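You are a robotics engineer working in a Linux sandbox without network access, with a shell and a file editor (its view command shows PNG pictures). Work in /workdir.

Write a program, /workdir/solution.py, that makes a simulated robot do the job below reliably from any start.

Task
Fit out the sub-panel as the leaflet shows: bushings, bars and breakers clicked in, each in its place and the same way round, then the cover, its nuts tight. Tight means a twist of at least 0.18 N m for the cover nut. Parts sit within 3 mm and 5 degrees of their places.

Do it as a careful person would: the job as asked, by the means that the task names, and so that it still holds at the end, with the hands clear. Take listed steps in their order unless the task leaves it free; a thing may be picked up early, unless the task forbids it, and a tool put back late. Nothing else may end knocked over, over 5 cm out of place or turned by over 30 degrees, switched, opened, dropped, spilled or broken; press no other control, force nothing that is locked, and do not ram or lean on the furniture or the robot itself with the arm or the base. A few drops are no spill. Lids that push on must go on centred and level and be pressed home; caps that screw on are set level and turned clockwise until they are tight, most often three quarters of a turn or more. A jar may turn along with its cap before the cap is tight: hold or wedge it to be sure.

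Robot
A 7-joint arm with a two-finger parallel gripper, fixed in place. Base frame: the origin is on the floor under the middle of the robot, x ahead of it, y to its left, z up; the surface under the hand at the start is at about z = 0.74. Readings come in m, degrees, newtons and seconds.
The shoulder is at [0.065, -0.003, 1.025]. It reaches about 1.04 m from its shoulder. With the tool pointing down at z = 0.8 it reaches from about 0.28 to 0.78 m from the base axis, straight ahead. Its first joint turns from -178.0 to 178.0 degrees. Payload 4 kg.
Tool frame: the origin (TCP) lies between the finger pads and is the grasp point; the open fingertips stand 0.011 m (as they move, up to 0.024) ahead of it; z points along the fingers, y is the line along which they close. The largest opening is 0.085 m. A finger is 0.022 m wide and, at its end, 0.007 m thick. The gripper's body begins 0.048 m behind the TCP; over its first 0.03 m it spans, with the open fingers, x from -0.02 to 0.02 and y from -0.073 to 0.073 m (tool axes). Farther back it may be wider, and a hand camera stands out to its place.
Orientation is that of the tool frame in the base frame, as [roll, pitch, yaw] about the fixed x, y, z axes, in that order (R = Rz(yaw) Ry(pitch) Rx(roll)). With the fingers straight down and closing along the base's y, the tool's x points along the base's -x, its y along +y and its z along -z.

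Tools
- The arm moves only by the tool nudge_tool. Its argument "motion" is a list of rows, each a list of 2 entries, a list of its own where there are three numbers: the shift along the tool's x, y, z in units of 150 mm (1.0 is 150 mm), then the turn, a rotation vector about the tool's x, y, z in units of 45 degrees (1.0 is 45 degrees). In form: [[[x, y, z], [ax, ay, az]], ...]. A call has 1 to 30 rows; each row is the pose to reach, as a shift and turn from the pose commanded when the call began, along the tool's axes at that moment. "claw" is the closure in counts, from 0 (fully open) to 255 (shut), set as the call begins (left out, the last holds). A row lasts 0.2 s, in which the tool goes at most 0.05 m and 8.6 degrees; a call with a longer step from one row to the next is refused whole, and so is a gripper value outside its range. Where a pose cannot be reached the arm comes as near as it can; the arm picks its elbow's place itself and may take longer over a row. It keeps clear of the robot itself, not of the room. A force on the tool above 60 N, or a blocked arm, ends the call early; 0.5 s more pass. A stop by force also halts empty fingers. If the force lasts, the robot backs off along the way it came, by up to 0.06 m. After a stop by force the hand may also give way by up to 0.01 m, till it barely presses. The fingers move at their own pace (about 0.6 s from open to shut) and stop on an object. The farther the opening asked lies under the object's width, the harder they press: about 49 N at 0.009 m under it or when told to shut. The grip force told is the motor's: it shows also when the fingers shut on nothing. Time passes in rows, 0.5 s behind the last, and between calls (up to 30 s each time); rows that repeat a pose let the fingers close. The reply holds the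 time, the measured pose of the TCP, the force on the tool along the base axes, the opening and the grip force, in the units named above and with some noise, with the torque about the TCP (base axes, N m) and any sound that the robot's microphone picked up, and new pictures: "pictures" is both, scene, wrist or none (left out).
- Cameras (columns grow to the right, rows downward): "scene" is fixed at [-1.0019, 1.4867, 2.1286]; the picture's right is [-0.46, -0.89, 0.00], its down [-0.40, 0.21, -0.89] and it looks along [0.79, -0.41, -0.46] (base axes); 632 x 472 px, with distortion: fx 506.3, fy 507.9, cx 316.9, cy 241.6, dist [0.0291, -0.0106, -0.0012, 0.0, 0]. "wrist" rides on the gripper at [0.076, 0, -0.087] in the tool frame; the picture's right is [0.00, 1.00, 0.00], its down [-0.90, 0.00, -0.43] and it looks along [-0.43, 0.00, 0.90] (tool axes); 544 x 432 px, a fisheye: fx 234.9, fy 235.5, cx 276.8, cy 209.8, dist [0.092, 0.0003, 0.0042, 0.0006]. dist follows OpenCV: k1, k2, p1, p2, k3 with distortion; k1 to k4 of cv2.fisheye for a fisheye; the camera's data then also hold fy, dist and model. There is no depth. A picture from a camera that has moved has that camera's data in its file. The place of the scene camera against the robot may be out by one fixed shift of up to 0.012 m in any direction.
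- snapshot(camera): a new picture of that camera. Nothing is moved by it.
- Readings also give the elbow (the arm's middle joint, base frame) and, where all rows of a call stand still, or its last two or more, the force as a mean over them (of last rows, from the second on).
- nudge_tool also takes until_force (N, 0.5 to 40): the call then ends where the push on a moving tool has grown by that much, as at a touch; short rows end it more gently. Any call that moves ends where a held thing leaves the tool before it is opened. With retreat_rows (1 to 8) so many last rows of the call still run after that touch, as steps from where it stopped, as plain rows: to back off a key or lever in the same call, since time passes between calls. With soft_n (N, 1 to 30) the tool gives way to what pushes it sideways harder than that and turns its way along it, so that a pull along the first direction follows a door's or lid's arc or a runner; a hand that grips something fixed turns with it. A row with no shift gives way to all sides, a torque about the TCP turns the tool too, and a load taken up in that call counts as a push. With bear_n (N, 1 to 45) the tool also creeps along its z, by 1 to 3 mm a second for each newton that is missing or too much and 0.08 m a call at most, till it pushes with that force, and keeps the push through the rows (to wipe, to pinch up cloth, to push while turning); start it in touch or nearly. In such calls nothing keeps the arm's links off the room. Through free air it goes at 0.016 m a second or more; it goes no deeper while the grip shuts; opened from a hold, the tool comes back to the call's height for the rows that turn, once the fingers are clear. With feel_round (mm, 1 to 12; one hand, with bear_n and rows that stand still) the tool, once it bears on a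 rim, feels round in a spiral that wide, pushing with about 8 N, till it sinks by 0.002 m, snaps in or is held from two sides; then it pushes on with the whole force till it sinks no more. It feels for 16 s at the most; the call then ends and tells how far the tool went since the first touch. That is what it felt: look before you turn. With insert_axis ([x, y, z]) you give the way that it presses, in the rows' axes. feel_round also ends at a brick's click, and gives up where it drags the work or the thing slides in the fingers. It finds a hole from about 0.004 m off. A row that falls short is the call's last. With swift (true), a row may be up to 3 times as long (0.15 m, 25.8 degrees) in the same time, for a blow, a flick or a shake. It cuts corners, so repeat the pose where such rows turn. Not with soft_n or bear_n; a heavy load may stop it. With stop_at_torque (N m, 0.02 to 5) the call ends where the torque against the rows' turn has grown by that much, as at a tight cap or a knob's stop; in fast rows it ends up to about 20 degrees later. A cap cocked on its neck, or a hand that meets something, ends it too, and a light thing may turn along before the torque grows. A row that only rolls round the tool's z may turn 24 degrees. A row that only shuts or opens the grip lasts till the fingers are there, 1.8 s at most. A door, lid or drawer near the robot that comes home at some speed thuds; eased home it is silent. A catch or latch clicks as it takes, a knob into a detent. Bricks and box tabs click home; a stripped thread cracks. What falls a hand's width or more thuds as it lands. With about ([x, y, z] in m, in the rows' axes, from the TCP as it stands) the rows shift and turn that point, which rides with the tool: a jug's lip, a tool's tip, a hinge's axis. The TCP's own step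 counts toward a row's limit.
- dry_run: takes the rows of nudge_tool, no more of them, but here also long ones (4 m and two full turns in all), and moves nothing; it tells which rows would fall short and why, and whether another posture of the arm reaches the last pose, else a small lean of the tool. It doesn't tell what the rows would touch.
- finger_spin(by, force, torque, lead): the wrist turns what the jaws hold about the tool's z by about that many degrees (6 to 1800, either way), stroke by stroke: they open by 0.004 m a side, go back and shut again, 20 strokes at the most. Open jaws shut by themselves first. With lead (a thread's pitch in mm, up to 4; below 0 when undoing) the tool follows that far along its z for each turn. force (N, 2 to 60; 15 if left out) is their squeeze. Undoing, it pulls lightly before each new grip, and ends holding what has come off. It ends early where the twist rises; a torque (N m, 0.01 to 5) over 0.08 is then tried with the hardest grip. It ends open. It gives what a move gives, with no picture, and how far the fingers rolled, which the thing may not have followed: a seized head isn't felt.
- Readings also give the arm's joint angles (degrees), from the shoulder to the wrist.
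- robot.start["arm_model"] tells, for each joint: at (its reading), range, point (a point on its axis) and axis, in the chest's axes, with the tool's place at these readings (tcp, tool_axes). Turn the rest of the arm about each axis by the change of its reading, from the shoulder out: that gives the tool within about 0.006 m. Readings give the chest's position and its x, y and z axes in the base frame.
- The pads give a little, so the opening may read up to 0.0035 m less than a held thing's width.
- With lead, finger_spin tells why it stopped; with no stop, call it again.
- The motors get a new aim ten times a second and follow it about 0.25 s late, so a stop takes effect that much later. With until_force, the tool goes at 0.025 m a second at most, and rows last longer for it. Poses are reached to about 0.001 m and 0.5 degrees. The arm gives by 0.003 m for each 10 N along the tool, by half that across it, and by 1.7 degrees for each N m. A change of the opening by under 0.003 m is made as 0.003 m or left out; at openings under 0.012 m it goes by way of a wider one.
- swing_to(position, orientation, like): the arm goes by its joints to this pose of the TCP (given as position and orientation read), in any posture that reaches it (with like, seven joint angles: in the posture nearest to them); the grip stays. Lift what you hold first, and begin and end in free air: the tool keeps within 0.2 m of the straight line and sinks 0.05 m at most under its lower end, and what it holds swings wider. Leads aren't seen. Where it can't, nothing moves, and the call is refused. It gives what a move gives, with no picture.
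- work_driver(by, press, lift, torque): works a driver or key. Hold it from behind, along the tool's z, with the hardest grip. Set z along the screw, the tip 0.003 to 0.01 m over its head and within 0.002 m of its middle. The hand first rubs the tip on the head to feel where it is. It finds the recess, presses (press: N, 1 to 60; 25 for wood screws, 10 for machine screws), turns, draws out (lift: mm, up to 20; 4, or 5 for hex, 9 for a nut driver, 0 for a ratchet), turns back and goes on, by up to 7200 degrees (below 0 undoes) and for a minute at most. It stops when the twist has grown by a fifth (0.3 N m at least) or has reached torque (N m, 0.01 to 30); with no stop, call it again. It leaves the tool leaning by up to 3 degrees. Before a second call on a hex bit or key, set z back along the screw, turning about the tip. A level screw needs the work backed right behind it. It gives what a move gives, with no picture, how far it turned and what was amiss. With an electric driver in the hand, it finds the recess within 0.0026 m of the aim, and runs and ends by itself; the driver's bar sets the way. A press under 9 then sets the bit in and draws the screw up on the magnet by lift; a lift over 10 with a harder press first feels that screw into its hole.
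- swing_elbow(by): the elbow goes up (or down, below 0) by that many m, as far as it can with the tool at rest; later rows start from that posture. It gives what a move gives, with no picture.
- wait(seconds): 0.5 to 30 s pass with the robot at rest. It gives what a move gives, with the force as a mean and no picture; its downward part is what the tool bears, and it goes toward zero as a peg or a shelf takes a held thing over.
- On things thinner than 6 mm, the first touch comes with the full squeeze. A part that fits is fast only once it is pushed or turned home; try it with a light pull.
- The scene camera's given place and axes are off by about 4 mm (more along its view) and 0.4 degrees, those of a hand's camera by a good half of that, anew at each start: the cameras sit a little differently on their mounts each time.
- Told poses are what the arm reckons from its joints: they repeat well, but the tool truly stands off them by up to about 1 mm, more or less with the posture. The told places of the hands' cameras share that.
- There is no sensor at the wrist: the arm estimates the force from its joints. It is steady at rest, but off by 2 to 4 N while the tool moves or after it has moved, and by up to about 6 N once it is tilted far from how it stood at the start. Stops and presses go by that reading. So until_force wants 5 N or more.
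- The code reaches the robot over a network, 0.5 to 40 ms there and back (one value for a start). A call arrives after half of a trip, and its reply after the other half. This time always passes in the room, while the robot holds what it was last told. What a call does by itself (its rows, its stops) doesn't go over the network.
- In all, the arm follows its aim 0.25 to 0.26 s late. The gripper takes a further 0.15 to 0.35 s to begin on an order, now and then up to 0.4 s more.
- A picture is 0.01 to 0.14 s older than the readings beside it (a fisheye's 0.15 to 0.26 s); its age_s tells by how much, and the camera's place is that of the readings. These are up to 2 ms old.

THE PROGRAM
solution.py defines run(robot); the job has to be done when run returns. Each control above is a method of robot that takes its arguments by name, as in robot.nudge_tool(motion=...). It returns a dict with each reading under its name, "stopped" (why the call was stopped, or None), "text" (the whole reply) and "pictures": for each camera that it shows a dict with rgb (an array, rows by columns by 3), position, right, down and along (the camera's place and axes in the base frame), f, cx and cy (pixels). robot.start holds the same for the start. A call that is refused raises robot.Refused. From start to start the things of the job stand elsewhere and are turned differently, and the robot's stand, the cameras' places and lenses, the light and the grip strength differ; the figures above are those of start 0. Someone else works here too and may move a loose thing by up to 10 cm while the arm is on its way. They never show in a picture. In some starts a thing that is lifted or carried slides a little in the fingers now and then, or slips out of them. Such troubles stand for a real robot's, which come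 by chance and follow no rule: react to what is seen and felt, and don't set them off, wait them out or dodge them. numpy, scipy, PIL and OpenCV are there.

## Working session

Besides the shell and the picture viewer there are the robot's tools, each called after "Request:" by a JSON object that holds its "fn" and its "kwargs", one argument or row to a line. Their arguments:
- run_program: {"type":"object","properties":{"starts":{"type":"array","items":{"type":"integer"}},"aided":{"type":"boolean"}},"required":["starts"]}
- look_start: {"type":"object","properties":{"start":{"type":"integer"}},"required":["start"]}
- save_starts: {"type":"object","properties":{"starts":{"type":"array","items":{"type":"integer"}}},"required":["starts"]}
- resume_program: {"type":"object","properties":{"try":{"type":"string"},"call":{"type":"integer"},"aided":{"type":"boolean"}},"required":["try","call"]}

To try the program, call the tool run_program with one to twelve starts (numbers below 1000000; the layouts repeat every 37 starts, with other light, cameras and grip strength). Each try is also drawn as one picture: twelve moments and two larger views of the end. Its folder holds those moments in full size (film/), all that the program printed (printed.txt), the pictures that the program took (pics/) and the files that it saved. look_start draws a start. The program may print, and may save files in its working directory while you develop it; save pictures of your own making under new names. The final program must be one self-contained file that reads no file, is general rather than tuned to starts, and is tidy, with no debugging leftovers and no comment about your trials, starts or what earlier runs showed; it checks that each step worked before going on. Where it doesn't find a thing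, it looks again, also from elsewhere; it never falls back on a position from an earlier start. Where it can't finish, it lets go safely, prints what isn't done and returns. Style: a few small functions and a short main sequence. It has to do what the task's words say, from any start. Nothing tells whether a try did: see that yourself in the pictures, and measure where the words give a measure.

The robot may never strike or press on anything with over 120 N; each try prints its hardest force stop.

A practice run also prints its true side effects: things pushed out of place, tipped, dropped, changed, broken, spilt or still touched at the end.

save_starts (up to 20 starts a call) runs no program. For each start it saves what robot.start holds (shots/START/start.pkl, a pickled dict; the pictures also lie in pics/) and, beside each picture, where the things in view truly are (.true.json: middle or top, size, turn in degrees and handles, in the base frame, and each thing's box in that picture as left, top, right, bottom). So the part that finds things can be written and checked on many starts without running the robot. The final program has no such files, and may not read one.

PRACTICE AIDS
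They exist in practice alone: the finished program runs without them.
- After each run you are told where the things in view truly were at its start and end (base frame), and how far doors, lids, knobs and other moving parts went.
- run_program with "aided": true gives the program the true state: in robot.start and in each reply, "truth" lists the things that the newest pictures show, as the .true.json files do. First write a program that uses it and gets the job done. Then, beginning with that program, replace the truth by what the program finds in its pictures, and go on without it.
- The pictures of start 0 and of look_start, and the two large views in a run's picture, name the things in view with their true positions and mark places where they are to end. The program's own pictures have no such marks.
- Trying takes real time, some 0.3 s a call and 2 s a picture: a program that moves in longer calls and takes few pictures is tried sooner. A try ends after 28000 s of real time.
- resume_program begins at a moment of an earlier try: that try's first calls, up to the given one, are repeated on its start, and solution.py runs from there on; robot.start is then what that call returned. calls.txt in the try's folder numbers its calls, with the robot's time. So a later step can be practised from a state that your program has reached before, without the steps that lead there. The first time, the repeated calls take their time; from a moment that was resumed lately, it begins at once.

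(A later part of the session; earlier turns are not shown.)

Request:
{"fn": "run_program", "kwargs": {
  "starts": [0,2,3,4,5,6,7,8,14,20,22,23]
}}

```text
start 0: the program crashed; ended at 1942 s after 926 calls; force stops 0; side effects: none; picture: runs/020_start0/film.png
truly, at the start (base frame, m): sub-panel can middle [0.47, 0.509, 0.781], turned -40.0 degrees; panel cover middle [0.158, 0.751, 0.766], turned -13.0 degrees; double breaker middle [0.609, 0.251, 0.787], turned -45.0 degrees; lighting breaker middle [0.7, 0.311, 0.787], turned -45.0 degrees; cover nut middle [0.069, 0.642, 0.753], turned -45.0 degrees; arc fault breaker middle [0.626, 0.385, 0.787], turned -45.0 degrees; outlet breaker middle [0.774, 0.238, 0.787], turned -45.0 degrees; lighting breaker middle [0.555, 0.305, 0.787], turned -45.0 degrees; outlet breaker middle [0.761, 0.082, 0.752], turned -132.0 degrees; arc fault breaker middle [0.791, 0.366, 0.752], turned -48.0 degrees; neutral bar middle [0.684, 0.209, 0.752], turned -71.0 degrees; cable bushing middle [0.709, 0.112, 0.756], turned -68.0 degrees; cable bushing middle [0.556, 0.168, 0.764], turned -45.0 degrees; cover nut middle [0.154, 0.557, 0.753], turned -45.0 degrees; cover nut middle [0.112, 0.6, 0.753], turned -45.0 degrees; cover nut middle [0.341, 0.624, 0.753], turned 165.0 degrees
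truly, at the end (base frame, m): sub-panel can middle [0.468, 0.506, 0.781], turned -41.0 degrees; panel cover middle [0.467, 0.505, 0.821], turned -41.0 degrees; double breaker middle [0.411, 0.556, 0.793], turned -41.0 degrees; lighting breaker middle [0.439, 0.531, 0.793], turned -41.0 degrees; cover nut middle [0.611, 0.506, 0.825], turned -43.0 degrees; arc fault breaker middle [0.459, 0.514, 0.793], turned -41.0 degrees; outlet breaker middle [0.478, 0.498, 0.793], turned -41.0 degrees; lighting breaker middle [0.497, 0.481, 0.793], turned -41.0 degrees; outlet breaker middle [0.517, 0.465, 0.793], turned -40.0 degrees; arc fault breaker middle [0.536, 0.448, 0.793], turned -40.0 degrees; cover nut middle [0.154, 0.557, 0.753], turned -45.0 degrees; cover nut middle [0.112, 0.6, 0.753], turned -45.0 degrees; cover nut middle [0.341, 0.624, 0.753], turned 165.0 degrees; breaker board middle [0.632, 0.244, 0.748], turned -45.0 degrees; sub-panel leaflet middle [0.633, 0.785, 0.873], turned -57.0 degrees; panel cover board middle [0.216, 0.661, 0.749], turned -45.0 degrees
Traceback (most recent call last):
  File "solution.py", line 1680, in run
    persist(work, 20, advance, *left[0])
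    ~~~~~~~^^^^^^^^^^^^^^^^^^^^^^^^^^^^^
  File "solution.py", line 1655, in persist
    if action(work, *arguments):
       ~~~~~~^^^^^^^^^^^^^^^^^^
  File "solution.py", line 1622, in advance
    fasten(work, thing)
    ~~~~~~^^^^^^^^^^^^^
  File "solution.py", line 1558, in tighten
    height = nut_height(work, nut, views + [work.look()[0]])
                                   ~~~~~~^~~~~~~~~~~~~~~~~~
TypeError: can only concatenate tuple (not "list") to tuple

start 2: the program ran to its end; ended at 518 s after 265 calls; force stops 0; side effects: none; picture: runs/020_start2/film.png
truly, at the start (base frame, m): sub-panel can middle [0.488, 0.521, 0.781], turned -47.0 degrees; panel cover middle [0.195, 0.745, 0.767], turned 30.0 degrees; double breaker middle [0.609, 0.251, 0.787], turned -45.0 degrees; lighting breaker middle [0.803, 0.358, 0.752], turned -134.0 degrees; cover nut middle [0.069, 0.642, 0.753], turned -45.0 degrees; arc fault breaker middle [0.626, 0.385, 0.787], turned -45.0 degrees; outlet breaker middle [0.774, 0.238, 0.787], turned -45.0 degrees; lighting breaker middle [0.555, 0.305, 0.787], turned -45.0 degrees; cable bushing middle [0.613, 0.111, 0.764], turned -45.0 degrees; outlet breaker middle [0.832, 0.174, 0.752], turned -9.0 degrees; arc fault breaker middle [0.737, 0.275, 0.787], turned -45.0 degrees; ground bar middle [0.66, 0.161, 0.756], turned -45.0 degrees; neutral bar middle [0.711, 0.191, 0.752], turned 6.0 degrees; cable bushing middle [0.5, 0.224, 0.764], turned -45.0 degrees; cable bushing middle [0.556, 0.168, 0.764], turned -45.0 degrees; cover nut middle [-0.006, 0.686, 0.747], turned -64.0 degrees
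truly, at the end (base frame, m): sub-panel can middle [0.488, 0.521, 0.781], turned -47.0 degrees; panel cover middle [0.195, 0.745, 0.767], turned 30.0 degrees; double breaker middle [0.609, 0.251, 0.787], turned -45.0 degrees; lighting breaker middle [0.803, 0.358, 0.752], turned -134.0 degrees; cover nut middle [0.069, 0.642, 0.753], turned -45.0 degrees; arc fault breaker middle [0.626, 0.385, 0.787], turned -45.0 degrees; outlet breaker middle [0.773, 0.238, 0.787], turned -45.0 degrees; lighting breaker middle [0.555, 0.305, 0.787], turned -45.0 degrees; cable bushing middle [0.432, 0.469, 0.771], turned 1.0 degrees; outlet breaker middle [0.832, 0.174, 0.752], turned -9.0 degrees; arc fault breaker middle [0.737, 0.274, 0.787], turned -45.0 degrees; ground bar middle [0.66, 0.161, 0.756], turned -45.0 degrees; neutral bar middle [0.711, 0.191, 0.752], turned 6.0 degrees; cable bushing middle [0.391, 0.512, 0.771], turned 133.0 degrees; cable bushing middle [0.289, 0.449, 0.753], turned 71.0 degrees; cover nut middle [-0.006, 0.686, 0.747], turned -64.0 degrees
Stopped: the arm fell short (None). Not done: bushing, ground bar, neutral bar, double breaker, lighting breaker, arc fault breaker, outlet breaker, lighting breaker, outlet breaker, arc fault breaker, cover, nut, nut, nut, nut.

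start 3: the program crashed; ended at 1125 s after 555 calls; force stops 0; side effects: none; picture: runs/020_start3/film.png
truly, at the start (base frame, m): sub-panel can middle [0.52, 0.471, 0.781], turned -38.0 degrees; panel cover middle [0.225, 0.709, 0.767], turned -146.0 degrees; double breaker middle [0.644, 0.216, 0.787], turned -45.0 degrees; lighting breaker middle [0.77, 0.37, 0.756], turned 22.0 degrees; cover nut middle [0.057, 0.636, 0.75], turned 150.0 degrees; arc fault breaker middle [0.662, 0.349, 0.787], turned -45.0 degrees; outlet breaker middle [0.8, 0.109, 0.78], turned -35.0 degrees; lighting breaker middle [0.59, 0.27, 0.787], turned -45.0 degrees; cable bushing middle [0.648, 0.076, 0.764], turned -45.0 degrees; outlet breaker middle [0.699, 0.313, 0.787], turned -45.0 degrees; arc fault breaker middle [0.865, 0.308, 0.752], turned -171.0 degrees; ground bar middle [0.695, 0.125, 0.756], turned -45.0 degrees; neutral bar middle [0.734, 0.164, 0.756], turned -45.0 degrees; cable bushing middle [0.535, 0.189, 0.764], turned -45.0 degrees; cable bushing middle [0.592, 0.132, 0.764], turned -45.0 degrees; cover nut middle [0.189, 0.519, 0.753], turned -46.0 degrees
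truly, at the end (base frame, m): sub-panel can middle [0.52, 0.472, 0.781], turned -38.0 degrees; panel cover middle [0.52, 0.472, 0.821], turned -38.0 degrees; double breaker middle [0.46, 0.519, 0.793], turned -38.0 degrees; lighting breaker middle [0.55, 0.449, 0.793], turned -38.0 degrees; cover nut middle [0.057, 0.636, 0.75], turned 150.0 degrees; arc fault breaker middle [0.51, 0.48, 0.793], turned -38.0 degrees; outlet breaker middle [0.57, 0.434, 0.793], turned -38.0 degrees; lighting breaker middle [0.49, 0.495, 0.793], turned -38.0 degrees; outlet breaker middle [0.53, 0.464, 0.793], turned -38.0 degrees; arc fault breaker middle [0.59, 0.417, 0.794], turned -38.0 degrees; cover nut middle [0.189, 0.519, 0.753], turned -46.0 degrees; cover nut middle [0.147, 0.562, 0.753], turned -46.0 degrees; cover nut middle [0.662, 0.479, 0.825], turned 69.0 degrees; sub-panel leaflet middle [0.725, 0.684, 0.873], turned -51.0 degrees; breaker board middle [0.668, 0.209, 0.748], turned -45.0 degrees; panel cover board middle [0.252, 0.622, 0.749], turned -46.0 degrees
Traceback (most recent call last):
  File "solution.py", line 1680, in run
    persist(work, 20, advance, *left[0])
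    ~~~~~~~^^^^^^^^^^^^^^^^^^^^^^^^^^^^^
  File "solution.py", line 1655, in persist
    if action(work, *arguments):
       ~~~~~~^^^^^^^^^^^^^^^^^^
  File "solution.py", line 1622, in advance
    fasten(work, thing)
    ~~~~~~^^^^^^^^^^^^^
  File "solution.py", line 1558, in tighten
    height = nut_height(work, nut, views + [work.look()[0]])
                                   ~~~~~~^~~~~~~~~~~~~~~~~~
TypeError: can only concatenate tuple (not "list") to tuple

start 4: the program crashed; ended at 1428 s after 674 calls; force stops 0; side effects: none; picture: runs/020_start4/film.png
truly, at the start (base frame, m): sub-panel can middle [0.516, 0.48, 0.781], turned -49.0 degrees; panel cover middle [0.252, 0.723, 0.769], turned -17.0 degrees; double breaker middle [0.644, 0.216, 0.787], turned -45.0 degrees; lighting breaker middle [0.725, 0.297, 0.786], turned -112.0 degrees; cover nut middle [0.105, 0.607, 0.753], turned -45.0 degrees; arc fault breaker middle [0.662, 0.349, 0.787], turned -45.0 degrees; outlet breaker middle [0.809, 0.202, 0.787], turned -45.0 degrees; lighting breaker middle [0.521, 0.219, 0.786], turned 142.0 degrees; cable bushing middle [0.613, 0.084, 0.759], turned 121.0 degrees; outlet breaker middle [0.919, 0.169, 0.752], turned -68.0 degrees; arc fault breaker middle [0.772, 0.239, 0.787], turned -45.0 degrees; ground bar middle [0.695, 0.125, 0.756], turned -45.0 degrees; neutral bar middle [0.742, 0.188, 0.752], turned -46.0 degrees; cable bushing middle [0.763, 0.069, 0.753], turned -77.0 degrees; cable bushing middle [0.592, 0.132, 0.764], turned -45.0 degrees; cover nut middle [0.189, 0.522, 0.753], turned -45.0 degrees
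truly, at the end (base frame, m): sub-panel can middle [0.516, 0.48, 0.781], turned -49.0 degrees; panel cover middle [0.515, 0.48, 0.821], turned -49.0 degrees; double breaker middle [0.466, 0.538, 0.793], turned -49.0 degrees; lighting breaker middle [0.541, 0.451, 0.793], turned -49.0 degrees; cover nut middle [0.105, 0.607, 0.753], turned -45.0 degrees; arc fault breaker middle [0.508, 0.49, 0.793], turned -49.0 degrees; outlet breaker middle [0.524, 0.471, 0.793], turned -49.0 degrees; lighting breaker middle [0.491, 0.509, 0.793], turned -49.0 degrees; outlet breaker middle [0.558, 0.432, 0.793], turned -49.0 degrees; arc fault breaker middle [0.574, 0.413, 0.793], turned -49.0 degrees; cover nut middle [0.516, 0.623, 0.825], turned 15.0 degrees; cover nut middle [0.136, 0.55, 0.754], turned 141.0 degrees; cover nut middle [0.039, 0.648, 0.747], turned -72.0 degrees; sub-panel leaflet middle [0.711, 0.717, 0.873], turned -43.0 degrees; panel cover board middle [0.251, 0.626, 0.749], turned -45.0 degrees; breaker board middle [0.668, 0.209, 0.748], turned -45.0 degrees
Traceback (most recent call last):
  File "solution.py", line 1680, in run
    persist(work, 20, advance, *left[0])
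    ~~~~~~~^^^^^^^^^^^^^^^^^^^^^^^^^^^^^
  File "solution.py", line 1655, in persist
    if action(work, *arguments):
       ~~~~~~^^^^^^^^^^^^^^^^^^
  File "solution.py", line 1622, in advance
    fasten(work, thing)
    ~~~~~~^^^^^^^^^^^^^
  File "solution.py", line 1558, in tighten
    height = nut_height(work, nut, views + [work.look()[0]])
                                   ~~~~~~^~~~~~~~~~~~~~~~~~
TypeError: can only concatenate tuple (not "list") to tuple

start 5: the program ran to its end; ended at 1152 s after 570 calls; force stops 0; side effects: none; picture: runs/020_start5/film.png
truly, at the start (base frame, m): sub-panel can middle [0.451, 0.463, 0.781], turned -43.0 degrees; panel cover middle [0.201, 0.697, 0.769], turned 156.0 degrees; double breaker middle [0.573, 0.216, 0.787], turned -45.0 degrees; lighting breaker middle [0.665, 0.276, 0.787], turned -45.0 degrees; cover nut middle [0.029, 0.606, 0.753], turned -39.0 degrees; arc fault breaker middle [0.591, 0.349, 0.787], turned -45.0 degrees; outlet breaker middle [0.793, 0.173, 0.78], turned 129.0 degrees; lighting breaker middle [0.52, 0.27, 0.787], turned -45.0 degrees; cable bushing middle [0.55, 0.094, 0.759], turned 109.0 degrees; outlet breaker middle [0.628, 0.313, 0.787], turned -45.0 degrees; arc fault breaker middle [0.776, 0.325, 0.752], turned 37.0 degrees; ground bar middle [0.617, 0.111, 0.752], turned -54.0 degrees; neutral bar middle [0.663, 0.164, 0.756], turned -45.0 degrees; cable bushing middle [0.433, 0.186, 0.76], turned -140.0 degrees; cable bushing middle [0.53, 0.16, 0.759], turned 73.0 degrees; cover nut middle [0.122, 0.531, 0.753], turned -39.0 degrees
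truly, at the end (base frame, m): sub-panel can middle [0.451, 0.463, 0.781], turned -43.0 degrees; panel cover middle [0.201, 0.697, 0.769], turned 156.0 degrees; double breaker middle [0.396, 0.515, 0.793], turned -43.0 degrees; lighting breaker middle [0.516, 0.328, 0.789], turned -43.0 degrees; cover nut middle [0.029, 0.606, 0.753], turned -39.0 degrees; arc fault breaker middle [0.442, 0.472, 0.793], turned -43.0 degrees; outlet breaker middle [0.793, 0.173, 0.78], turned 129.0 degrees; lighting breaker middle [0.424, 0.489, 0.793], turned -43.0 degrees; cable bushing middle [0.399, 0.407, 0.771], turned -180.0 degrees; outlet breaker middle [0.461, 0.454, 0.793], turned -43.0 degrees; arc fault breaker middle [0.776, 0.325, 0.752], turned 37.0 degrees; ground bar middle [0.533, 0.48, 0.78], turned -43.0 degrees; neutral bar middle [0.463, 0.546, 0.78], turned 137.0 degrees; cable bushing middle [0.355, 0.448, 0.771], turned 128.0 degrees; cable bushing middle [0.443, 0.366, 0.771], turned -163.0 degrees; cover nut middle [0.122, 0.531, 0.753], turned -39.0 degrees
Stopped: the arm fell short (None). Not done: lighting breaker, outlet breaker, arc fault breaker, cover, nut, nut, nut, nut.

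start 6: the program crashed; ended at 1333 s after 627 calls; force stops 0; side effects: none; picture: runs/020_start6/film.png
truly, at the start (base frame, m): sub-panel can middle [0.679, 0.117, 0.781], turned -90.0 degrees; panel cover middle [0.707, 0.444, 0.769], turned -14.0 degrees; double breaker middle [0.608, -0.153, 0.787], turned -90.0 degrees; lighting breaker middle [0.812, -0.208, 0.752], turned -33.0 degrees; cover nut middle [0.502, 0.569, 0.747], turned 45.0 degrees; arc fault breaker middle [0.715, -0.071, 0.787], turned -90.0 degrees; outlet breaker middle [0.633, -0.35, 0.752], turned 111.0 degrees; lighting breaker middle [0.608, -0.077, 0.787], turned -90.0 degrees; cable bushing middle [0.523, -0.22, 0.759], turned -146.0 degrees; outlet breaker middle [0.715, -0.123, 0.787], turned -90.0 degrees; arc fault breaker middle [0.515, -0.29, 0.786], turned 96.0 degrees; ground bar middle [0.58, -0.253, 0.756], turned -90.0 degrees; neutral bar middle [0.632, -0.267, 0.752], turned 127.0 degrees; cable bushing middle [0.537, -0.064, 0.76], turned -153.0 degrees; cable bushing middle [0.512, -0.175, 0.764], turned -90.0 degrees; cover nut middle [0.522, 0.37, 0.753], turned -90.0 degrees
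truly, at the end (base frame, m): sub-panel can middle [0.68, 0.117, 0.781], turned -90.0 degrees; panel cover middle [0.679, 0.116, 0.821], turned -90.0 degrees; double breaker middle [0.68, 0.194, 0.793], turned -90.0 degrees; lighting breaker middle [0.679, 0.079, 0.793], turned -90.0 degrees; cover nut middle [0.502, 0.569, 0.747], turned 45.0 degrees; arc fault breaker middle [0.68, 0.13, 0.793], turned -91.0 degrees; outlet breaker middle [0.679, 0.054, 0.793], turned -90.0 degrees; lighting breaker middle [0.68, 0.155, 0.793], turned -91.0 degrees; outlet breaker middle [0.68, 0.105, 0.793], turned -90.0 degrees; arc fault breaker middle [0.679, 0.028, 0.793], turned -91.0 degrees; cover nut middle [0.773, 0.225, 0.824], turned -104.0 degrees; cover nut middle [0.524, 0.487, 0.753], turned -156.0 degrees; cover nut middle [0.521, 0.31, 0.753], turned -90.0 degrees; sub-panel leaflet middle [1.003, 0.13, 0.873], turned -86.0 degrees; panel cover board middle [0.639, 0.399, 0.749], turned -90.0 degrees; breaker board middle [0.62, -0.175, 0.748], turned -90.0 degrees
Traceback (most recent call last):
  File "solution.py", line 1680, in run
    persist(work, 20, advance, *left[0])
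    ~~~~~~~^^^^^^^^^^^^^^^^^^^^^^^^^^^^^
  File "solution.py", line 1655, in persist
    if action(work, *arguments):
       ~~~~~~^^^^^^^^^^^^^^^^^^
  File "solution.py", line 1622, in advance
    fasten(work, thing)
    ~~~~~~^^^^^^^^^^^^^
  File "solution.py", line 1558, in tighten
    height = nut_height(work, nut, views + [work.look()[0]])
                                   ~~~~~~^~~~~~~~~~~~~~~~~~
TypeError: can only concatenate tuple (not "list") to tuple

start 7: the program crashed; ended at 1360 s after 650 calls; force stops 0; side effects: none; picture: runs/020_start7/film.png
truly, at the start (base frame, m): sub-panel can middle [0.59, 0.121, 0.781], turned -93.0 degrees; panel cover middle [0.579, 0.493, 0.769], turned 114.0 degrees; double breaker middle [0.508, -0.153, 0.787], turned -90.0 degrees; lighting breaker middle [0.615, -0.175, 0.787], turned -90.0 degrees; cover nut middle [0.42, 0.515, 0.753], turned -79.0 degrees; arc fault breaker middle [0.615, -0.071, 0.787], turned -90.0 degrees; outlet breaker middle [0.569, -0.347, 0.756], turned -90.0 degrees; lighting breaker middle [0.508, -0.077, 0.787], turned -90.0 degrees; cable bushing middle [0.701, -0.123, 0.753], turned -140.0 degrees; outlet breaker middle [0.615, -0.123, 0.787], turned -90.0 degrees; arc fault breaker middle [0.615, -0.227, 0.787], turned -90.0 degrees; ground bar middle [0.449, -0.258, 0.752], turned -138.0 degrees; neutral bar middle [0.535, -0.253, 0.756], turned -90.0 degrees; cable bushing middle [0.412, -0.095, 0.764], turned -90.0 degrees; cable bushing middle [0.387, -0.201, 0.76], turned -168.0 degrees; cover nut middle [0.444, 0.397, 0.753], turned -79.0 degrees
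truly, at the end (base frame, m): sub-panel can middle [0.59, 0.121, 0.781], turned -93.0 degrees; panel cover middle [0.589, 0.122, 0.821], turned -93.0 degrees; double breaker middle [0.594, 0.197, 0.793], turned -93.0 degrees; lighting breaker middle [0.592, 0.159, 0.793], turned -93.0 degrees; cover nut middle [0.42, 0.515, 0.753], turned -79.0 degrees; arc fault breaker middle [0.59, 0.134, 0.793], turned -93.0 degrees; outlet breaker middle [0.586, 0.058, 0.793], turned -93.0 degrees; lighting breaker middle [0.588, 0.083, 0.793], turned -93.0 degrees; outlet breaker middle [0.589, 0.108, 0.793], turned -93.0 degrees; arc fault breaker middle [0.585, 0.032, 0.793], turned -93.0 degrees; cover nut middle [0.444, 0.397, 0.753], turned -79.0 degrees; cover nut middle [0.688, 0.224, 0.824], turned 99.0 degrees; cover nut middle [0.456, 0.339, 0.753], turned -79.0 degrees; sub-panel leaflet middle [0.897, 0.179, 0.873], turned -104.0 degrees; panel cover board middle [0.553, 0.45, 0.749], turned -79.0 degrees; breaker board middle [0.52, -0.175, 0.748], turned -90.0 degrees
Traceback (most recent call last):
  File "solution.py", line 1680, in run
    persist(work, 20, advance, *left[0])
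    ~~~~~~~^^^^^^^^^^^^^^^^^^^^^^^^^^^^^
  File "solution.py", line 1655, in persist
    if action(work, *arguments):
       ~~~~~~^^^^^^^^^^^^^^^^^^
  File "solution.py", line 1622, in advance
    fasten(work, thing)
    ~~~~~~^^^^^^^^^^^^^
  File "solution.py", line 1558, in tighten
    height = nut_height(work, nut, views + [work.look()[0]])
                                   ~~~~~~^~~~~~~~~~~~~~~~~~
TypeError: can only concatenate tuple (not "list") to tuple

start 8: the program crashed; ended at 1363 s after 661 calls; force stops 0; side effects: none; picture: runs/020_start8/film.png
truly, at the start (base frame, m): sub-panel can middle [0.574, 0.119, 0.781], turned -99.0 degrees; panel cover middle [0.56, 0.521, 0.766], turned -153.0 degrees; double breaker middle [0.508, -0.153, 0.787], turned -90.0 degrees; lighting breaker middle [0.728, -0.2, 0.752], turned 173.0 degrees; cover nut middle [0.403, 0.505, 0.753], turned -90.0 degrees; arc fault breaker middle [0.615, -0.071, 0.787], turned -90.0 degrees; outlet breaker middle [0.576, -0.359, 0.752], turned 119.0 degrees; lighting breaker middle [0.406, -0.355, 0.752], turned 101.0 degrees; cable bushing middle [0.412, -0.255, 0.764], turned -90.0 degrees; outlet breaker middle [0.615, -0.123, 0.787], turned -90.0 degrees; arc fault breaker middle [0.615, -0.227, 0.787], turned -90.0 degrees; ground bar middle [0.471, -0.227, 0.752], turned -57.0 degrees; neutral bar middle [0.535, -0.253, 0.756], turned -90.0 degrees; cable bushing middle [0.434, -0.128, 0.759], turned 154.0 degrees; cable bushing middle [0.412, -0.175, 0.764], turned -90.0 degrees; cover nut middle [0.403, 0.385, 0.753], turned -90.0 degrees
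truly, at the end (base frame, m): sub-panel can middle [0.574, 0.119, 0.781], turned -99.0 degrees; panel cover middle [0.574, 0.12, 0.821], turned -99.0 degrees; double breaker middle [0.586, 0.195, 0.793], turned -99.0 degrees; lighting breaker middle [0.58, 0.157, 0.793], turned -99.0 degrees; cover nut middle [0.682, 0.212, 0.824], turned 101.0 degrees; arc fault breaker middle [0.576, 0.132, 0.793], turned -99.0 degrees; outlet breaker middle [0.564, 0.057, 0.793], turned -99.0 degrees; lighting breaker middle [0.568, 0.082, 0.793], turned -99.0 degrees; outlet breaker middle [0.572, 0.107, 0.793], turned -99.0 degrees; arc fault breaker middle [0.56, 0.032, 0.793], turned -99.0 degrees; cover nut middle [0.403, 0.385, 0.753], turned -90.0 degrees; cover nut middle [0.389, 0.426, 0.753], turned -95.0 degrees; cover nut middle [0.37, 0.578, 0.747], turned 47.0 degrees; sub-panel leaflet middle [0.886, 0.172, 0.873], turned -86.0 degrees; panel cover board middle [0.52, 0.415, 0.749], turned -90.0 degrees; breaker board middle [0.52, -0.175, 0.748], turned -90.0 degrees
Traceback (most recent call last):
  File "solution.py", line 1680, in run
    persist(work, 20, advance, *left[0])
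    ~~~~~~~^^^^^^^^^^^^^^^^^^^^^^^^^^^^^
  File "solution.py", line 1655, in persist
    if action(work, *arguments):
       ~~~~~~^^^^^^^^^^^^^^^^^^
  File "solution.py", line 1622, in advance
    fasten(work, thing)
    ~~~~~~^^^^^^^^^^^^^
  File "solution.py", line 1558, in tighten
    height = nut_height(work, nut, views + [work.look()[0]])
                                   ~~~~~~^~~~~~~~~~~~~~~~~~
TypeError: can only concatenate tuple (not "list") to tuple

start 14: the program ran to its end; ended at 2615 s after 1142 calls; force stops 0; side effects: sub bar ground on the floor; picture: runs/020_start14/film.png
truly, at the start (base frame, m): sub-panel can middle [0.711, 0.173, 0.781], turned -88.0 degrees; panel cover middle [0.713, 0.522, 0.769], turned -74.0 degrees; double breaker middle [0.608, -0.103, 0.787], turned -90.0 degrees; lighting breaker middle [0.813, -0.091, 0.752], turned -7.0 degrees; cover nut middle [0.503, 0.555, 0.753], turned -90.0 degrees; arc fault breaker middle [0.805, -0.303, 0.752], turned -112.0 degrees; outlet breaker middle [0.585, -0.305, 0.752], turned 91.0 degrees; lighting breaker middle [0.608, -0.027, 0.787], turned -90.0 degrees; cable bushing middle [0.497, -0.175, 0.759], turned -30.0 degrees; outlet breaker middle [0.715, -0.073, 0.787], turned -90.0 degrees; arc fault breaker middle [0.715, -0.177, 0.787], turned -90.0 degrees; ground bar middle [0.55, -0.11, 0.752], turned 87.0 degrees; neutral bar middle [0.6, -0.205, 0.752], turned 124.0 degrees; cable bushing middle [0.512, -0.045, 0.764], turned -90.0 degrees; cable bushing middle [0.706, -0.122, 0.76], turned -33.0 degrees; cover nut middle [0.503, 0.435, 0.753], turned -90.0 degrees
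truly, at the end (base frame, m): sub-panel can middle [0.711, 0.173, 0.781], turned -88.0 degrees; panel cover middle [0.713, 0.522, 0.769], turned -74.0 degrees; double breaker middle [0.608, -0.103, 0.787], turned -90.0 degrees; lighting breaker middle [0.813, -0.091, 0.752], turned -7.0 degrees; cover nut middle [0.503, 0.555, 0.753], turned -90.0 degrees; arc fault breaker middle [0.805, -0.303, 0.752], turned -112.0 degrees; outlet breaker middle [0.585, -0.305, 0.752], turned 91.0 degrees; lighting breaker middle [0.608, -0.027, 0.787], turned -90.0 degrees; cable bushing middle [0.635, 0.17, 0.771], turned 65.0 degrees; outlet breaker middle [0.51, 0.234, 0.78], turned 60.0 degrees; arc fault breaker middle [0.715, -0.177, 0.787], turned -90.0 degrees; neutral bar middle [0.6, -0.205, 0.752], turned 124.0 degrees; cable bushing middle [0.633, 0.23, 0.771], turned -30.0 degrees; cable bushing middle [0.636, 0.11, 0.771], turned -96.0 degrees; cover nut middle [0.503, 0.435, 0.753], turned -90.0 degrees; cover nut middle [0.516, 0.515, 0.753], turned 2.0 degrees
Stopped: no ground bar was found. Not done: ground bar, neutral bar, double breaker, lighting breaker, arc fault breaker, outlet breaker, lighting breaker, outlet breaker, arc fault breaker, cover, nut, nut, nut, nut.

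start 20: the program ran to its end; ended at 1286 s after 630 calls; force stops 0; side effects: none; picture: runs/020_start20/film.png
truly, at the start (base frame, m): sub-panel can middle [0.542, 0.119, 0.781], turned 15.0 degrees; panel cover middle [0.519, 0.455, 0.769], turned 156.0 degrees; double breaker middle [0.448, -0.155, 0.787], turned -91.0 degrees; lighting breaker middle [0.554, -0.179, 0.787], turned -91.0 degrees; cover nut middle [0.34, 0.537, 0.753], turned -105.0 degrees; arc fault breaker middle [0.557, -0.075, 0.787], turned -91.0 degrees; outlet breaker middle [0.552, -0.283, 0.787], turned -91.0 degrees; lighting breaker middle [0.449, -0.079, 0.787], turned -91.0 degrees; cable bushing middle [0.37, -0.219, 0.759], turned 45.0 degrees; outlet breaker middle [0.432, -0.342, 0.756], turned -92.0 degrees; arc fault breaker middle [0.553, -0.231, 0.787], turned -91.0 degrees; ground bar middle [0.417, -0.254, 0.756], turned -91.0 degrees; neutral bar middle [0.668, -0.206, 0.746], turned 12.0 degrees; cable bushing middle [0.388, -0.061, 0.759], turned -171.0 degrees; cable bushing middle [0.387, -0.165, 0.759], turned 101.0 degrees; cover nut middle [0.348, 0.391, 0.753], turned -86.0 degrees
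truly, at the end (base frame, m): sub-panel can middle [0.542, 0.119, 0.781], turned 15.0 degrees; panel cover middle [0.519, 0.455, 0.769], turned 156.0 degrees; double breaker middle [0.469, 0.099, 0.793], turned 16.0 degrees; lighting breaker middle [0.579, 0.129, 0.793], turned 15.0 degrees; cover nut middle [0.34, 0.537, 0.753], turned -105.0 degrees; arc fault breaker middle [0.557, -0.075, 0.787], turned -91.0 degrees; outlet breaker middle [0.554, 0.123, 0.793], turned 15.0 degrees; lighting breaker middle [0.505, 0.109, 0.793], turned 16.0 degrees; cable bushing middle [0.505, 0.029, 0.771], turned -47.0 degrees; outlet breaker middle [0.424, -0.396, 0.78], turned -3.0 degrees; arc fault breaker middle [0.53, 0.116, 0.793], turned 16.0 degrees; ground bar middle [0.57, 0.197, 0.78], turned -165.0 degrees; neutral bar middle [0.478, 0.172, 0.78], turned -164.0 degrees; cable bushing middle [0.563, 0.045, 0.771], turned 24.0 degrees; cable bushing middle [0.621, 0.061, 0.771], turned 174.0 degrees; cover nut middle [0.348, 0.391, 0.753], turned -86.0 degrees
Stopped: the arm fell short (None). Not done: outlet breaker, arc fault breaker, cover, nut, nut, nut, nut.

start 22: the program ran to its end; ended at 593 s after 271 calls; force stops 0; side effects: none; picture: runs/020_start22/film.png
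truly, at the start (base frame, m): sub-panel can middle [0.569, 0.12, 0.781], turned -93.0 degrees; panel cover middle [0.607, 0.415, 0.769], turned -164.0 degrees; double breaker middle [0.508, -0.153, 0.787], turned -90.0 degrees; lighting breaker middle [0.615, -0.175, 0.787], turned -90.0 degrees; cover nut middle [0.386, 0.52, 0.754], turned -164.0 degrees; arc fault breaker middle [0.627, -0.344, 0.756], turned -90.0 degrees; outlet breaker middle [0.615, -0.279, 0.787], turned -90.0 degrees; lighting breaker middle [0.508, -0.077, 0.787], turned -90.0 degrees; cable bushing middle [0.412, -0.255, 0.764], turned -90.0 degrees; outlet breaker middle [0.615, -0.123, 0.787], turned -90.0 degrees; arc fault breaker middle [0.533, -0.252, 0.758], turned 176.0 degrees; ground bar middle [0.48, -0.253, 0.756], turned -90.0 degrees; neutral bar middle [0.715, -0.205, 0.746], turned -109.0 degrees; cable bushing middle [0.412, -0.095, 0.764], turned -90.0 degrees; cable bushing middle [0.412, -0.175, 0.764], turned -90.0 degrees; cover nut middle [0.403, 0.385, 0.753], turned -90.0 degrees
truly, at the end (base frame, m): sub-panel can middle [0.569, 0.12, 0.781], turned -93.0 degrees; panel cover middle [0.607, 0.415, 0.769], turned -164.0 degrees; double breaker middle [0.508, -0.153, 0.787], turned -90.0 degrees; lighting breaker middle [0.615, -0.175, 0.787], turned -90.0 degrees; cover nut middle [0.386, 0.52, 0.754], turned -164.0 degrees; outlet breaker middle [0.615, -0.279, 0.787], turned -90.0 degrees; lighting breaker middle [0.424, -0.398, 0.78], turned 0.0 degrees; cable bushing middle [0.495, 0.184, 0.771], turned 98.0 degrees; outlet breaker middle [0.615, -0.123, 0.787], turned -90.0 degrees; arc fault breaker middle [0.533, -0.252, 0.758], turned 175.0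 degrees; ground bar middle [0.48, -0.253, 0.756], turned -90.0 degrees; neutral bar middle [0.715, -0.205, 0.746], turned -109.0 degrees; cable bushing middle [0.503, 0.016, 0.76], turned 20.0 degrees; cable bushing middle [0.492, 0.124, 0.771], turned -139.0 degrees; cover nut middle [0.403, 0.385, 0.753], turned -90.0 degrees; cover nut middle [0.403, 0.445, 0.753], turned -90.0 degrees
Stopped: the bushing cannot be taken. Not done: bushing, ground bar, neutral bar, double breaker, lighting breaker, arc fault breaker, outlet breaker, lighting breaker, outlet breaker, arc fault breaker, cover, nut, nut, nut, nut.

start 23: the program ran to its end; ended at 3272 s after 1385 calls; force stops 0; side effects: none; picture: runs/020_start23/film.png
truly, at the start (base frame, m): sub-panel can middle [0.472, 0.487, 0.781], turned -42.0 degrees; panel cover middle [0.128, 0.807, 0.763], turned -141.0 degrees; double breaker middle [0.604, 0.252, 0.787], turned -45.0 degrees; lighting breaker middle [0.819, 0.349, 0.752], turned -168.0 degrees; cover nut middle [0.094, 0.657, 0.754], turned -48.0 degrees; arc fault breaker middle [0.622, 0.385, 0.787], turned -45.0 degrees; outlet breaker middle [0.77, 0.136, 0.752], turned 45.0 degrees; lighting breaker middle [0.55, 0.306, 0.787], turned -45.0 degrees; cable bushing middle [0.607, 0.111, 0.764], turned -45.0 degrees; outlet breaker middle [0.659, 0.348, 0.787], turned -45.0 degrees; arc fault breaker middle [0.732, 0.274, 0.787], turned -45.0 degrees; ground bar middle [0.654, 0.161, 0.756], turned -45.0 degrees; neutral bar middle [0.693, 0.199, 0.756], turned -45.0 degrees; cable bushing middle [0.52, 0.185, 0.759], turned 38.0 degrees; cable bushing middle [0.589, 0.163, 0.759], turned -170.0 degrees; cover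 nut middle [0.194, 0.589, 0.753], turned -40.0 degrees
truly, at the end (base frame, m): sub-panel can middle [0.472, 0.487, 0.781], turned -42.0 degrees; panel cover middle [0.128, 0.807, 0.763], turned -141.0 degrees; double breaker middle [0.416, 0.538, 0.793], turned -42.0 degrees; lighting breaker middle [0.5, 0.461, 0.793], turned -43.0 degrees; cover nut middle [0.094, 0.657, 0.754], turned -48.0 degrees; arc fault breaker middle [0.463, 0.495, 0.793], turned -42.0 degrees; outlet breaker middle [0.519, 0.395, 0.801], turned -42.0 degrees; lighting breaker middle [0.444, 0.513, 0.793], turned -42.0 degrees; cable bushing middle [0.376, 0.47, 0.771], turned -168.0 degrees; outlet breaker middle [0.482, 0.478, 0.793], turned -42.0 degrees; arc fault breaker middle [0.732, 0.274, 0.787], turned -45.0 degrees; ground bar middle [0.553, 0.505, 0.78], turned -42.0 degrees; neutral bar middle [0.482, 0.57, 0.78], turned -42.0 degrees; cable bushing middle [0.465, 0.39, 0.771], turned -102.0 degrees; cable bushing middle [0.42, 0.43, 0.771], turned -178.0 degrees; cover nut middle [0.194, 0.589, 0.753], turned -40.0 degrees
Stopped: no outlet breaker was found. Not done: outlet breaker, arc fault breaker, cover, nut, nut, nut, nut.
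```

```bash
cd /workdir && sed -i 's|height = nut_height(work, nut, views + \[work.look()\[0\]\])|height = nut_height(work, nut, views + work.look()[:1])|' src/h_hands.py && grep -n "nut_height(work" src/h_hands.py; ls -l --time-style=full-iso runs/020_start*/log.txt | cut -c30-; awk 'NR%10==1' tmp/mon.txt | cut -c1-100; for s in 0 2 3 4 5 6 7 8 14 20 22 23; do echo "== $s"; grep "TROUBLE\|lost" runs/020_start$s/log.txt | sed 's/call [0-9]*://' | uniq -c | cut -c1-110 | head -12; done
```

```text
226:def nut_height(work, nut, views):
246:    height, stud = nut_height(work, nut, views), work.can.pose @ work.fitted[nut]
261:            height = nut_height(work, nut, views + work.look()[:1])
3 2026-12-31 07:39:16.207039640 +0000 runs/020_start0/log.txt
4 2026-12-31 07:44:09.647052016 +0000 runs/020_start14/log.txt
0 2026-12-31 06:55:09.858928021 +0000 runs/020_start2/log.txt
2 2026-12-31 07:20:36.671073262 +0000 runs/020_start20/log.txt
0 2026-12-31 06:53:37.427461369 +0000 runs/020_start22/log.txt
6 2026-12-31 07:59:01.815089647 +0000 runs/020_start23/log.txt
1 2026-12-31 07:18:12.318986331 +0000 runs/020_start3/log.txt
4 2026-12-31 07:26:36.711007605 +0000 runs/020_start4/log.txt
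3 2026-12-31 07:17:32.175296830 +0000 runs/020_start5/log.txt
0 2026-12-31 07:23:00.059889131 +0000 runs/020_start6/log.txt
2 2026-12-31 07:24:13.603001569 +0000 runs/020_start7/log.txt
2 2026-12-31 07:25:10.775003981 +0000 runs/020_start8/log.txt
06:30:53 Mem: 3984 373 3453 13 383 3611 0.79 0.86 0.58 2/128 6678
06:40:53 Mem: 3984 2271 1545 13 394 1713 9.74 7.26 3.77 13/186 6852
06:50:53 Mem: 3984 2255 1564 13 393 1729 1.00 2.41 3.06 1/189 6917
07:00:54 Mem: 3984 1956 1920 13 338 2028 0.93 1.00 1.99 1/179 7005
07:10:54 Mem: 3984 1905 1949 13 364 2079 0.68 0.74 1.36 3/180 7069
07:20:54 Mem: 3984 1455 2387 13 378 2529 0.51 0.56 0.95 3/165 7158
07:30:54 Mem: 3984 835 3082 13 303 3148 0.20 0.28 0.62 2/144 7282
07:40:54 Mem: 3984 646 3270 13 304 3338 0.08 0.15 0.39 1/138 7358
07:50:54 Mem: 3984 501 3498 13 218 3483 0.01 0.06 0.23 2/131 7433
08:00:54 Mem: 3984 360 3430 13 430 3623 0.06 0.05 0.13 2/127 7606
08:10:55 Mem: 3984 283 3780 13 87 3700 0.00 0.00 0.06 2/125 7666
08:20:55 Mem: 3984 284 3782 13 83 3700 0.09 0.02 0.01 1/125 7726
08:30:55 Mem: 3984 282 3785 13 80 3702 0.00 0.00 0.00 2/125 7787
08:40:55 Mem: 3984 288 3776 13 87 3695 0.08 0.02 0.01 2/125 7927
08:50:55 Mem: 3984 288 3776 13 87 3695 0.02 0.01 0.00 2/125 7987
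== 0
      1 TROUBLE  the arm fell short (stopped in row 4: the held thing left the tool; the commanded pose is now
      1   lost bushing [399.1, 340.4, 889.3]
      1 TROUBLE  the arm fell short (stopped in row 6: the held thing left the tool; the commanded pose is now
      1   lost bushing [691.6, 103.6, 886.9]
      1 TROUBLE  the arm fell short (stopped in row 3: the held thing left the tool; the commanded pose is now
      1   lost ground bar [619.2, 156.5, 804.4]
      1 TROUBLE  the hand met something on its way down
      1 TROUBLE  the fingers did not close on the ground bar
      1 TROUBLE  the neutral bar did not go into its place
== 2
      1 TROUBLE  the arm fell short (stopped in row 16: the held thing left the tool; the commanded pose is no
      1   lost bushing [448.3, 447.9, 886.9]
      1 TROUBLE  the arm fell short (stopped in row 3: the held thing left the tool; the commanded pose is now
      1   lost bushing [278.0, 442.7, 798.8]
      7 TROUBLE  a call was refused (it found no way there; nothing moved)
     12 TROUBLE  the arm fell short (None)
== 3
      1 TROUBLE  the arm fell short (None)
== 4
== 5
      1 TROUBLE  the arm fell short (None)
      1 TROUBLE  the arm fell short (stopped in row 6: the held thing left the tool; the commanded pose is now
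      1   lost lighting breaker [521.1, 408.6, 925.4]
      7 TROUBLE  the arm fell short (None)
      1 TROUBLE  the arm fell short (stopped in row 3: the arm was blocked (hand on the robot's body); the com
     11 TROUBLE  the arm fell short (None)
== 6
== 7
      1 TROUBLE  the ground bar is not where it was
== 8
      1 TROUBLE  the arm fell short (None)
== 14
      1 TROUBLE  the bushing is not where it was
      1 TROUBLE  the arm fell short (stopped in row 6: the held thing left the tool; the commanded pose is now
      1   lost ground bar [671.0, -374.6, 861.5]
     11 TROUBLE  no ground bar was found
== 20
      1 TROUBLE  the ground bar is not where it was
     19 TROUBLE  the arm fell short (None)
== 22
      1 TROUBLE  the arm fell short (stopped in row 15: the held thing left the tool; the commanded pose is no
      1   lost bushing [489.5, 66.0, 893.3]
     18 TROUBLE  the bushing cannot be taken
== 23
      1 TROUBLE  the neutral bar is not where it was
      1 TROUBLE  the lighting breaker is not where it was
      1 TROUBLE  the outlet breaker has shifted in the fingers
      1   lost outlet breaker [523.6, 440.4, 850.9]
     14 TROUBLE  no outlet breaker was found
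```

```bash
cd /workdir
for s in 20 2 5; do echo "=== $s"; grep -n -B7 -A7 -m1 "TROUBLE.*\(refused\|None\)" runs/020_start$s/log.txt | cut -c1-200; done; grep -A14 "lost lighting" runs/020_start5/log.txt | cut -c1-200
```

```text
=== 20
282- move outlet breaker call 532 t 1166.8 cost 9.21 False w 75.0 tilt 37.07 45.0 9.5 [433.52, -398.05, 779.27]
283-  hover 0.42 [ 1.8 -0.6 -0.1] [-0.  -0.1  1.8]
284-  grip 75.2 75.0 [ 0.4 -0.3  0.6] [-0.   0.1  0.1]
285-  hold 0.34 0.52 [-4.2  0.1  1.9] [-0.6 -1.1  0.1]
286-  put [-0.4 -0.2 -0.2] [ 0.   0.1 -0.1] [0.4, -0.3, -0.3]
287-    elbow [-26.1, 75.7, 40.1, 26.8, -5.3, 116.0, -130.6] [-27.5, 75.0, 32.1, 26.6, 1.2, 115.9, -132.9] [-33.58, 74.15, 0.0, 25.87, 27.2, 117.69, -141.66] [-0.2  0.2  0.2] [ 0.  -0.  -0.1]
288-    short 0.03 0.6 [-26.4, 72.4, 36.5, 27.2, -0.9, 117.3, -129.9] [[-34.0, 71.0, 0.0, 22.0, 29.0, 124.0, -138.0]]
289:TROUBLE call 549: the arm fell short (None)
290-    elbow [-26.5, 72.5, 36.4, 27.2, -0.8, 117.4, -130.0] [-27.9, 71.9, 28.8, 27.0, 5.3, 117.4, -132.2] [-33.44, 71.41, 0.0, 26.13, 28.05, 119.48, -140.13] [-0.3 -0.1 -0.3] [-0.   0.1  0. ]
291-    short 0.05 0.2 [-26.2, 71.2, 36.7, 28.0, -0.4, 117.6, -129.3] [[-33.0, 68.0, 0.0, 22.0, 30.0, 126.0, -136.0]]
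292-TROUBLE call 553: the arm fell short (None)
293-    elbow [-26.3, 71.2, 36.6, 27.9, -0.3, 117.6, -129.3] [-26.3, 71.2, 36.6, 27.9, -0.3, 117.6, -129.3] [-33.46, 70.03, 0.0, 26.94, 28.22, 119.82, -139.8] [-0.1 -0.1 -0.3] [-0.1  0.1 -0. ]
294-    short 0.05 0.6 [-25.3, 70.3, 40.3, 28.9, -2.8, 117.5, -127.9] [[-33.0, 67.0, 0.0, 22.0, 31.0, 127.0, -135.0]]
295-TROUBLE call 557: the arm fell short (None)
296-    elbow [-25.3, 70.3, 40.3, 28.9, -2.8, 117.5, -127.9] [-26.6, 69.7, 33.9, 28.6, 2.1, 117.6, -129.9] [-33.48, 68.71, 0.0, 27.63, 28.21, 119.88, -139.74] [ 0.1 -0.2  0.6] [ 0. -0.  0.]
=== 2
88-TROUBLE call 160: the arm fell short (stopped in row 3: the held thing left the tool; the commanded pose is now the measured one)
89-  lost bushing [278.0, 442.7, 798.8]
90-  search bushing [278.0, 442.7, 740.0]
91-    elbow [102.4, 54.8, 24.3, 81.1, 28.0, 73.0, -128.1] [98.7, 53.9, 17.4, 80.9, 32.8, 75.1, -131.9] [89.33, 53.26, 0.0, 80.52, 43.97, 81.42, -140.35] [ 0.1 -0.2 -0.5] [-0.  0.  0.]
92-    elbow [82.1, 47.6, -23.9, 82.4, 48.4, 83.2, 7.9] [85.6, 46.4, -17.5, 82.6, 44.8, 80.6, 10.5] [95.62, 44.85, 0.0, 83.09, 34.55, 74.48, 17.89] [-0.5  0.1 -0.1] [ 0.1 -0.   0.1]
93-  found bushing [288.08, 449.27, 752.9] lean 97.0 True share 0.49 gain 1.49
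94-    elbow [74.5, 30.7, -32.5, 122.3, 74.0, 56.3, 69.4] [79.9, 29.1, -24.8, 122.5, 72.1, 52.3, 70.9] [98.64, 26.46, 0.0, 123.25, 64.92, 41.26, 76.67] [ 0.5  0.1 -0.3] [ 0.1  0.1 -0.1]
95:TROUBLE call 177: a call was refused (it found no way there; nothing moved)
96-    elbow [76.4, 21.6, -28.4, 117.9, 61.9, 56.5, 85.0] [76.4, 21.6, -28.4, 117.9, 61.9, 56.5, 85.0] [98.67, 18.83, 0.0, 118.82, 54.08, 47.57, 91.93] [-0.2  0.3  0.1] [-0.1 -0.1  0.1]
97-TROUBLE call 181: a call was refused (it found no way there; nothing moved)
98-    elbow [73.2, 15.4, -31.0, 112.3, 53.7, 61.5, 97.3] [73.2, 15.4, -31.0, 112.3, 53.7, 61.5, 97.3] [98.56, 12.82, 0.0, 113.07, 46.68, 55.11, 103.65] [ 0.2 -0.1 -0.4] [-0.1 -0.  -0.1]
99-TROUBLE call 185: a call was refused (it found no way there; nothing moved)
100-    elbow [70.7, 10.7, -32.5, 105.2, 47.4, 67.7, 108.1] [70.7, 10.7, -32.5, 105.2, 47.4, 67.7, 108.1] [98.56, 8.36, 0.0, 106.09, 41.91, 63.26, 113.03] [-0.  -0.2  0.1] [-0.  -0.   0.1]
101-TROUBLE call 189: a call was refused (it found no way there; nothing moved)
102-    elbow [69.2, 7.7, -33.3, 96.8, 43.2, 74.7, 117.1] [69.2, 7.7, -33.3, 96.8, 43.2, 74.7, 117.1] [98.57, 5.68, 0.0, 97.78, 38.94, 71.64, 120.72] [ 0.1  0.1 -0.7] [-0. -0.  0.]
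=== 5
231-  aligned [ 1.2 -0.9 12.7] [-0.1 -0.1  0.2]
232-  entered [ 1.4 -0.7 -1.8] [0.1 0.2 0.2] [4.8, -4.97, 2.51]
233-  press 22 0.82 [1.93, -9.3, 18.83] 
234-    ! 464 snap  [-2.3, -15.4, 28.6]
235-  press 32 -0.48 [-2.34, -15.33, 29.43] snap
236-  pressed True [ 1.6 -1.9 -3.5] [ 0.2 -0.   0.2] [3.34, -8.33, 5.12]
237-    short 0.01 0.1 [48.5, 49.4, -2.4, 63.2, 3.4, 68.0, 85.7] [[49.0, 49.0, 0.0, 63.0, 2.0, 68.0, 87.0]]
238:TROUBLE call 467: the arm fell short (None)
239-STEP 9 call 469 t 991.5
240-  found lighting breaker [665.07, 273.83, 785.48] lean 0.0 True share 0.41 gain 0.44
241-  inspected [ 0.5 -1.2  0.6] [ 0.   0.  -0.6]
242- move lighting breaker call 473 t 1001.3 cost 1.07 True w 42.0 tilt 0.0 0.0 9.5 [480.22, 435.93, 831.61]
243-  hover 0.34 [ 0.2  0.6 -0.2] [ 0.  -0.1  1.2]
244-  grip 42.4 42.0 [ 0.2 -0.7 -0.2] [ 0.2 -0.1  0. ]
245-    ! 482  stopped in row 6: the held thing left the tool; the commanded pose is  [-0.2, 0.2, 1.1]
  lost lighting breaker [521.1, 408.6, 925.4]
  search lighting breaker [521.1, 408.6, 740.0]
  search lighting breaker [452.2, 461.74, 781.02]
    elbow [63.1, 49.1, 23.4, 60.2, -3.0, 74.3, -1.4] [58.3, 48.2, 12.3, 60.1, 5.6, 74.3, -6.6] [52.93, 48.2, 0.0, 59.7, 14.86, 75.29, -12.25] [ 0.1 -0.1 -0.6] [-0.2 -0.  -0.1]
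  found lighting breaker [143.13, 188.4, 743.48] lean 76.92 False share 0.36 gain 0.53
    elbow [12.8, 18.1, -35.4, 130.7, 0.5, 43.5, 131.9] [26.2, 15.6, -18.7, 131.0, -6.6, 43.9, 140.5] [42.11, 14.43, 0.0, 131.54, -12.95, 44.8, 147.94] [-0.6  0.4  0.2] [ 0.  0. -0.]
  found lighting breaker [-20.3, 39.41, 752.08] lean 90.0 True share 0.33 gain 0.7
  inspected [-160.7 -148.    17.5] [13.1  2.2 -4.2]
 move lighting breaker call 511 t 1081.3 cost 19.06 False w 75.0 tilt 45.0 45.0 9.5 [646.42, 130.05, 771.11]
    short 0.1 5.1 [91.5, 30.0, -0.6, 123.9, -4.0, 66.8, 0.0] [[103.0, 29.0, 0.0, 136.0, -14.0, 59.0, -5.0]]
TROUBLE call 512: the arm fell short (None)
    short 0.09 5.0 [91.4, 30.1, -0.6, 123.9, -4.0, 66.8, 0.1] [[107.0, 23.0, 0.0, 136.0, -12.0, 57.0, -7.0]]
TROUBLE call 515: the arm fell short (None)
    short 0.09 5.0 [91.4, 30.1, -0.6, 123.9, -4.0, 66.8, 0.1] [[107.0, 23.0, 0.0, 136.0, -12.0, 57.0, -7.0]]
TROUBLE call 518: the arm fell short (None)
```

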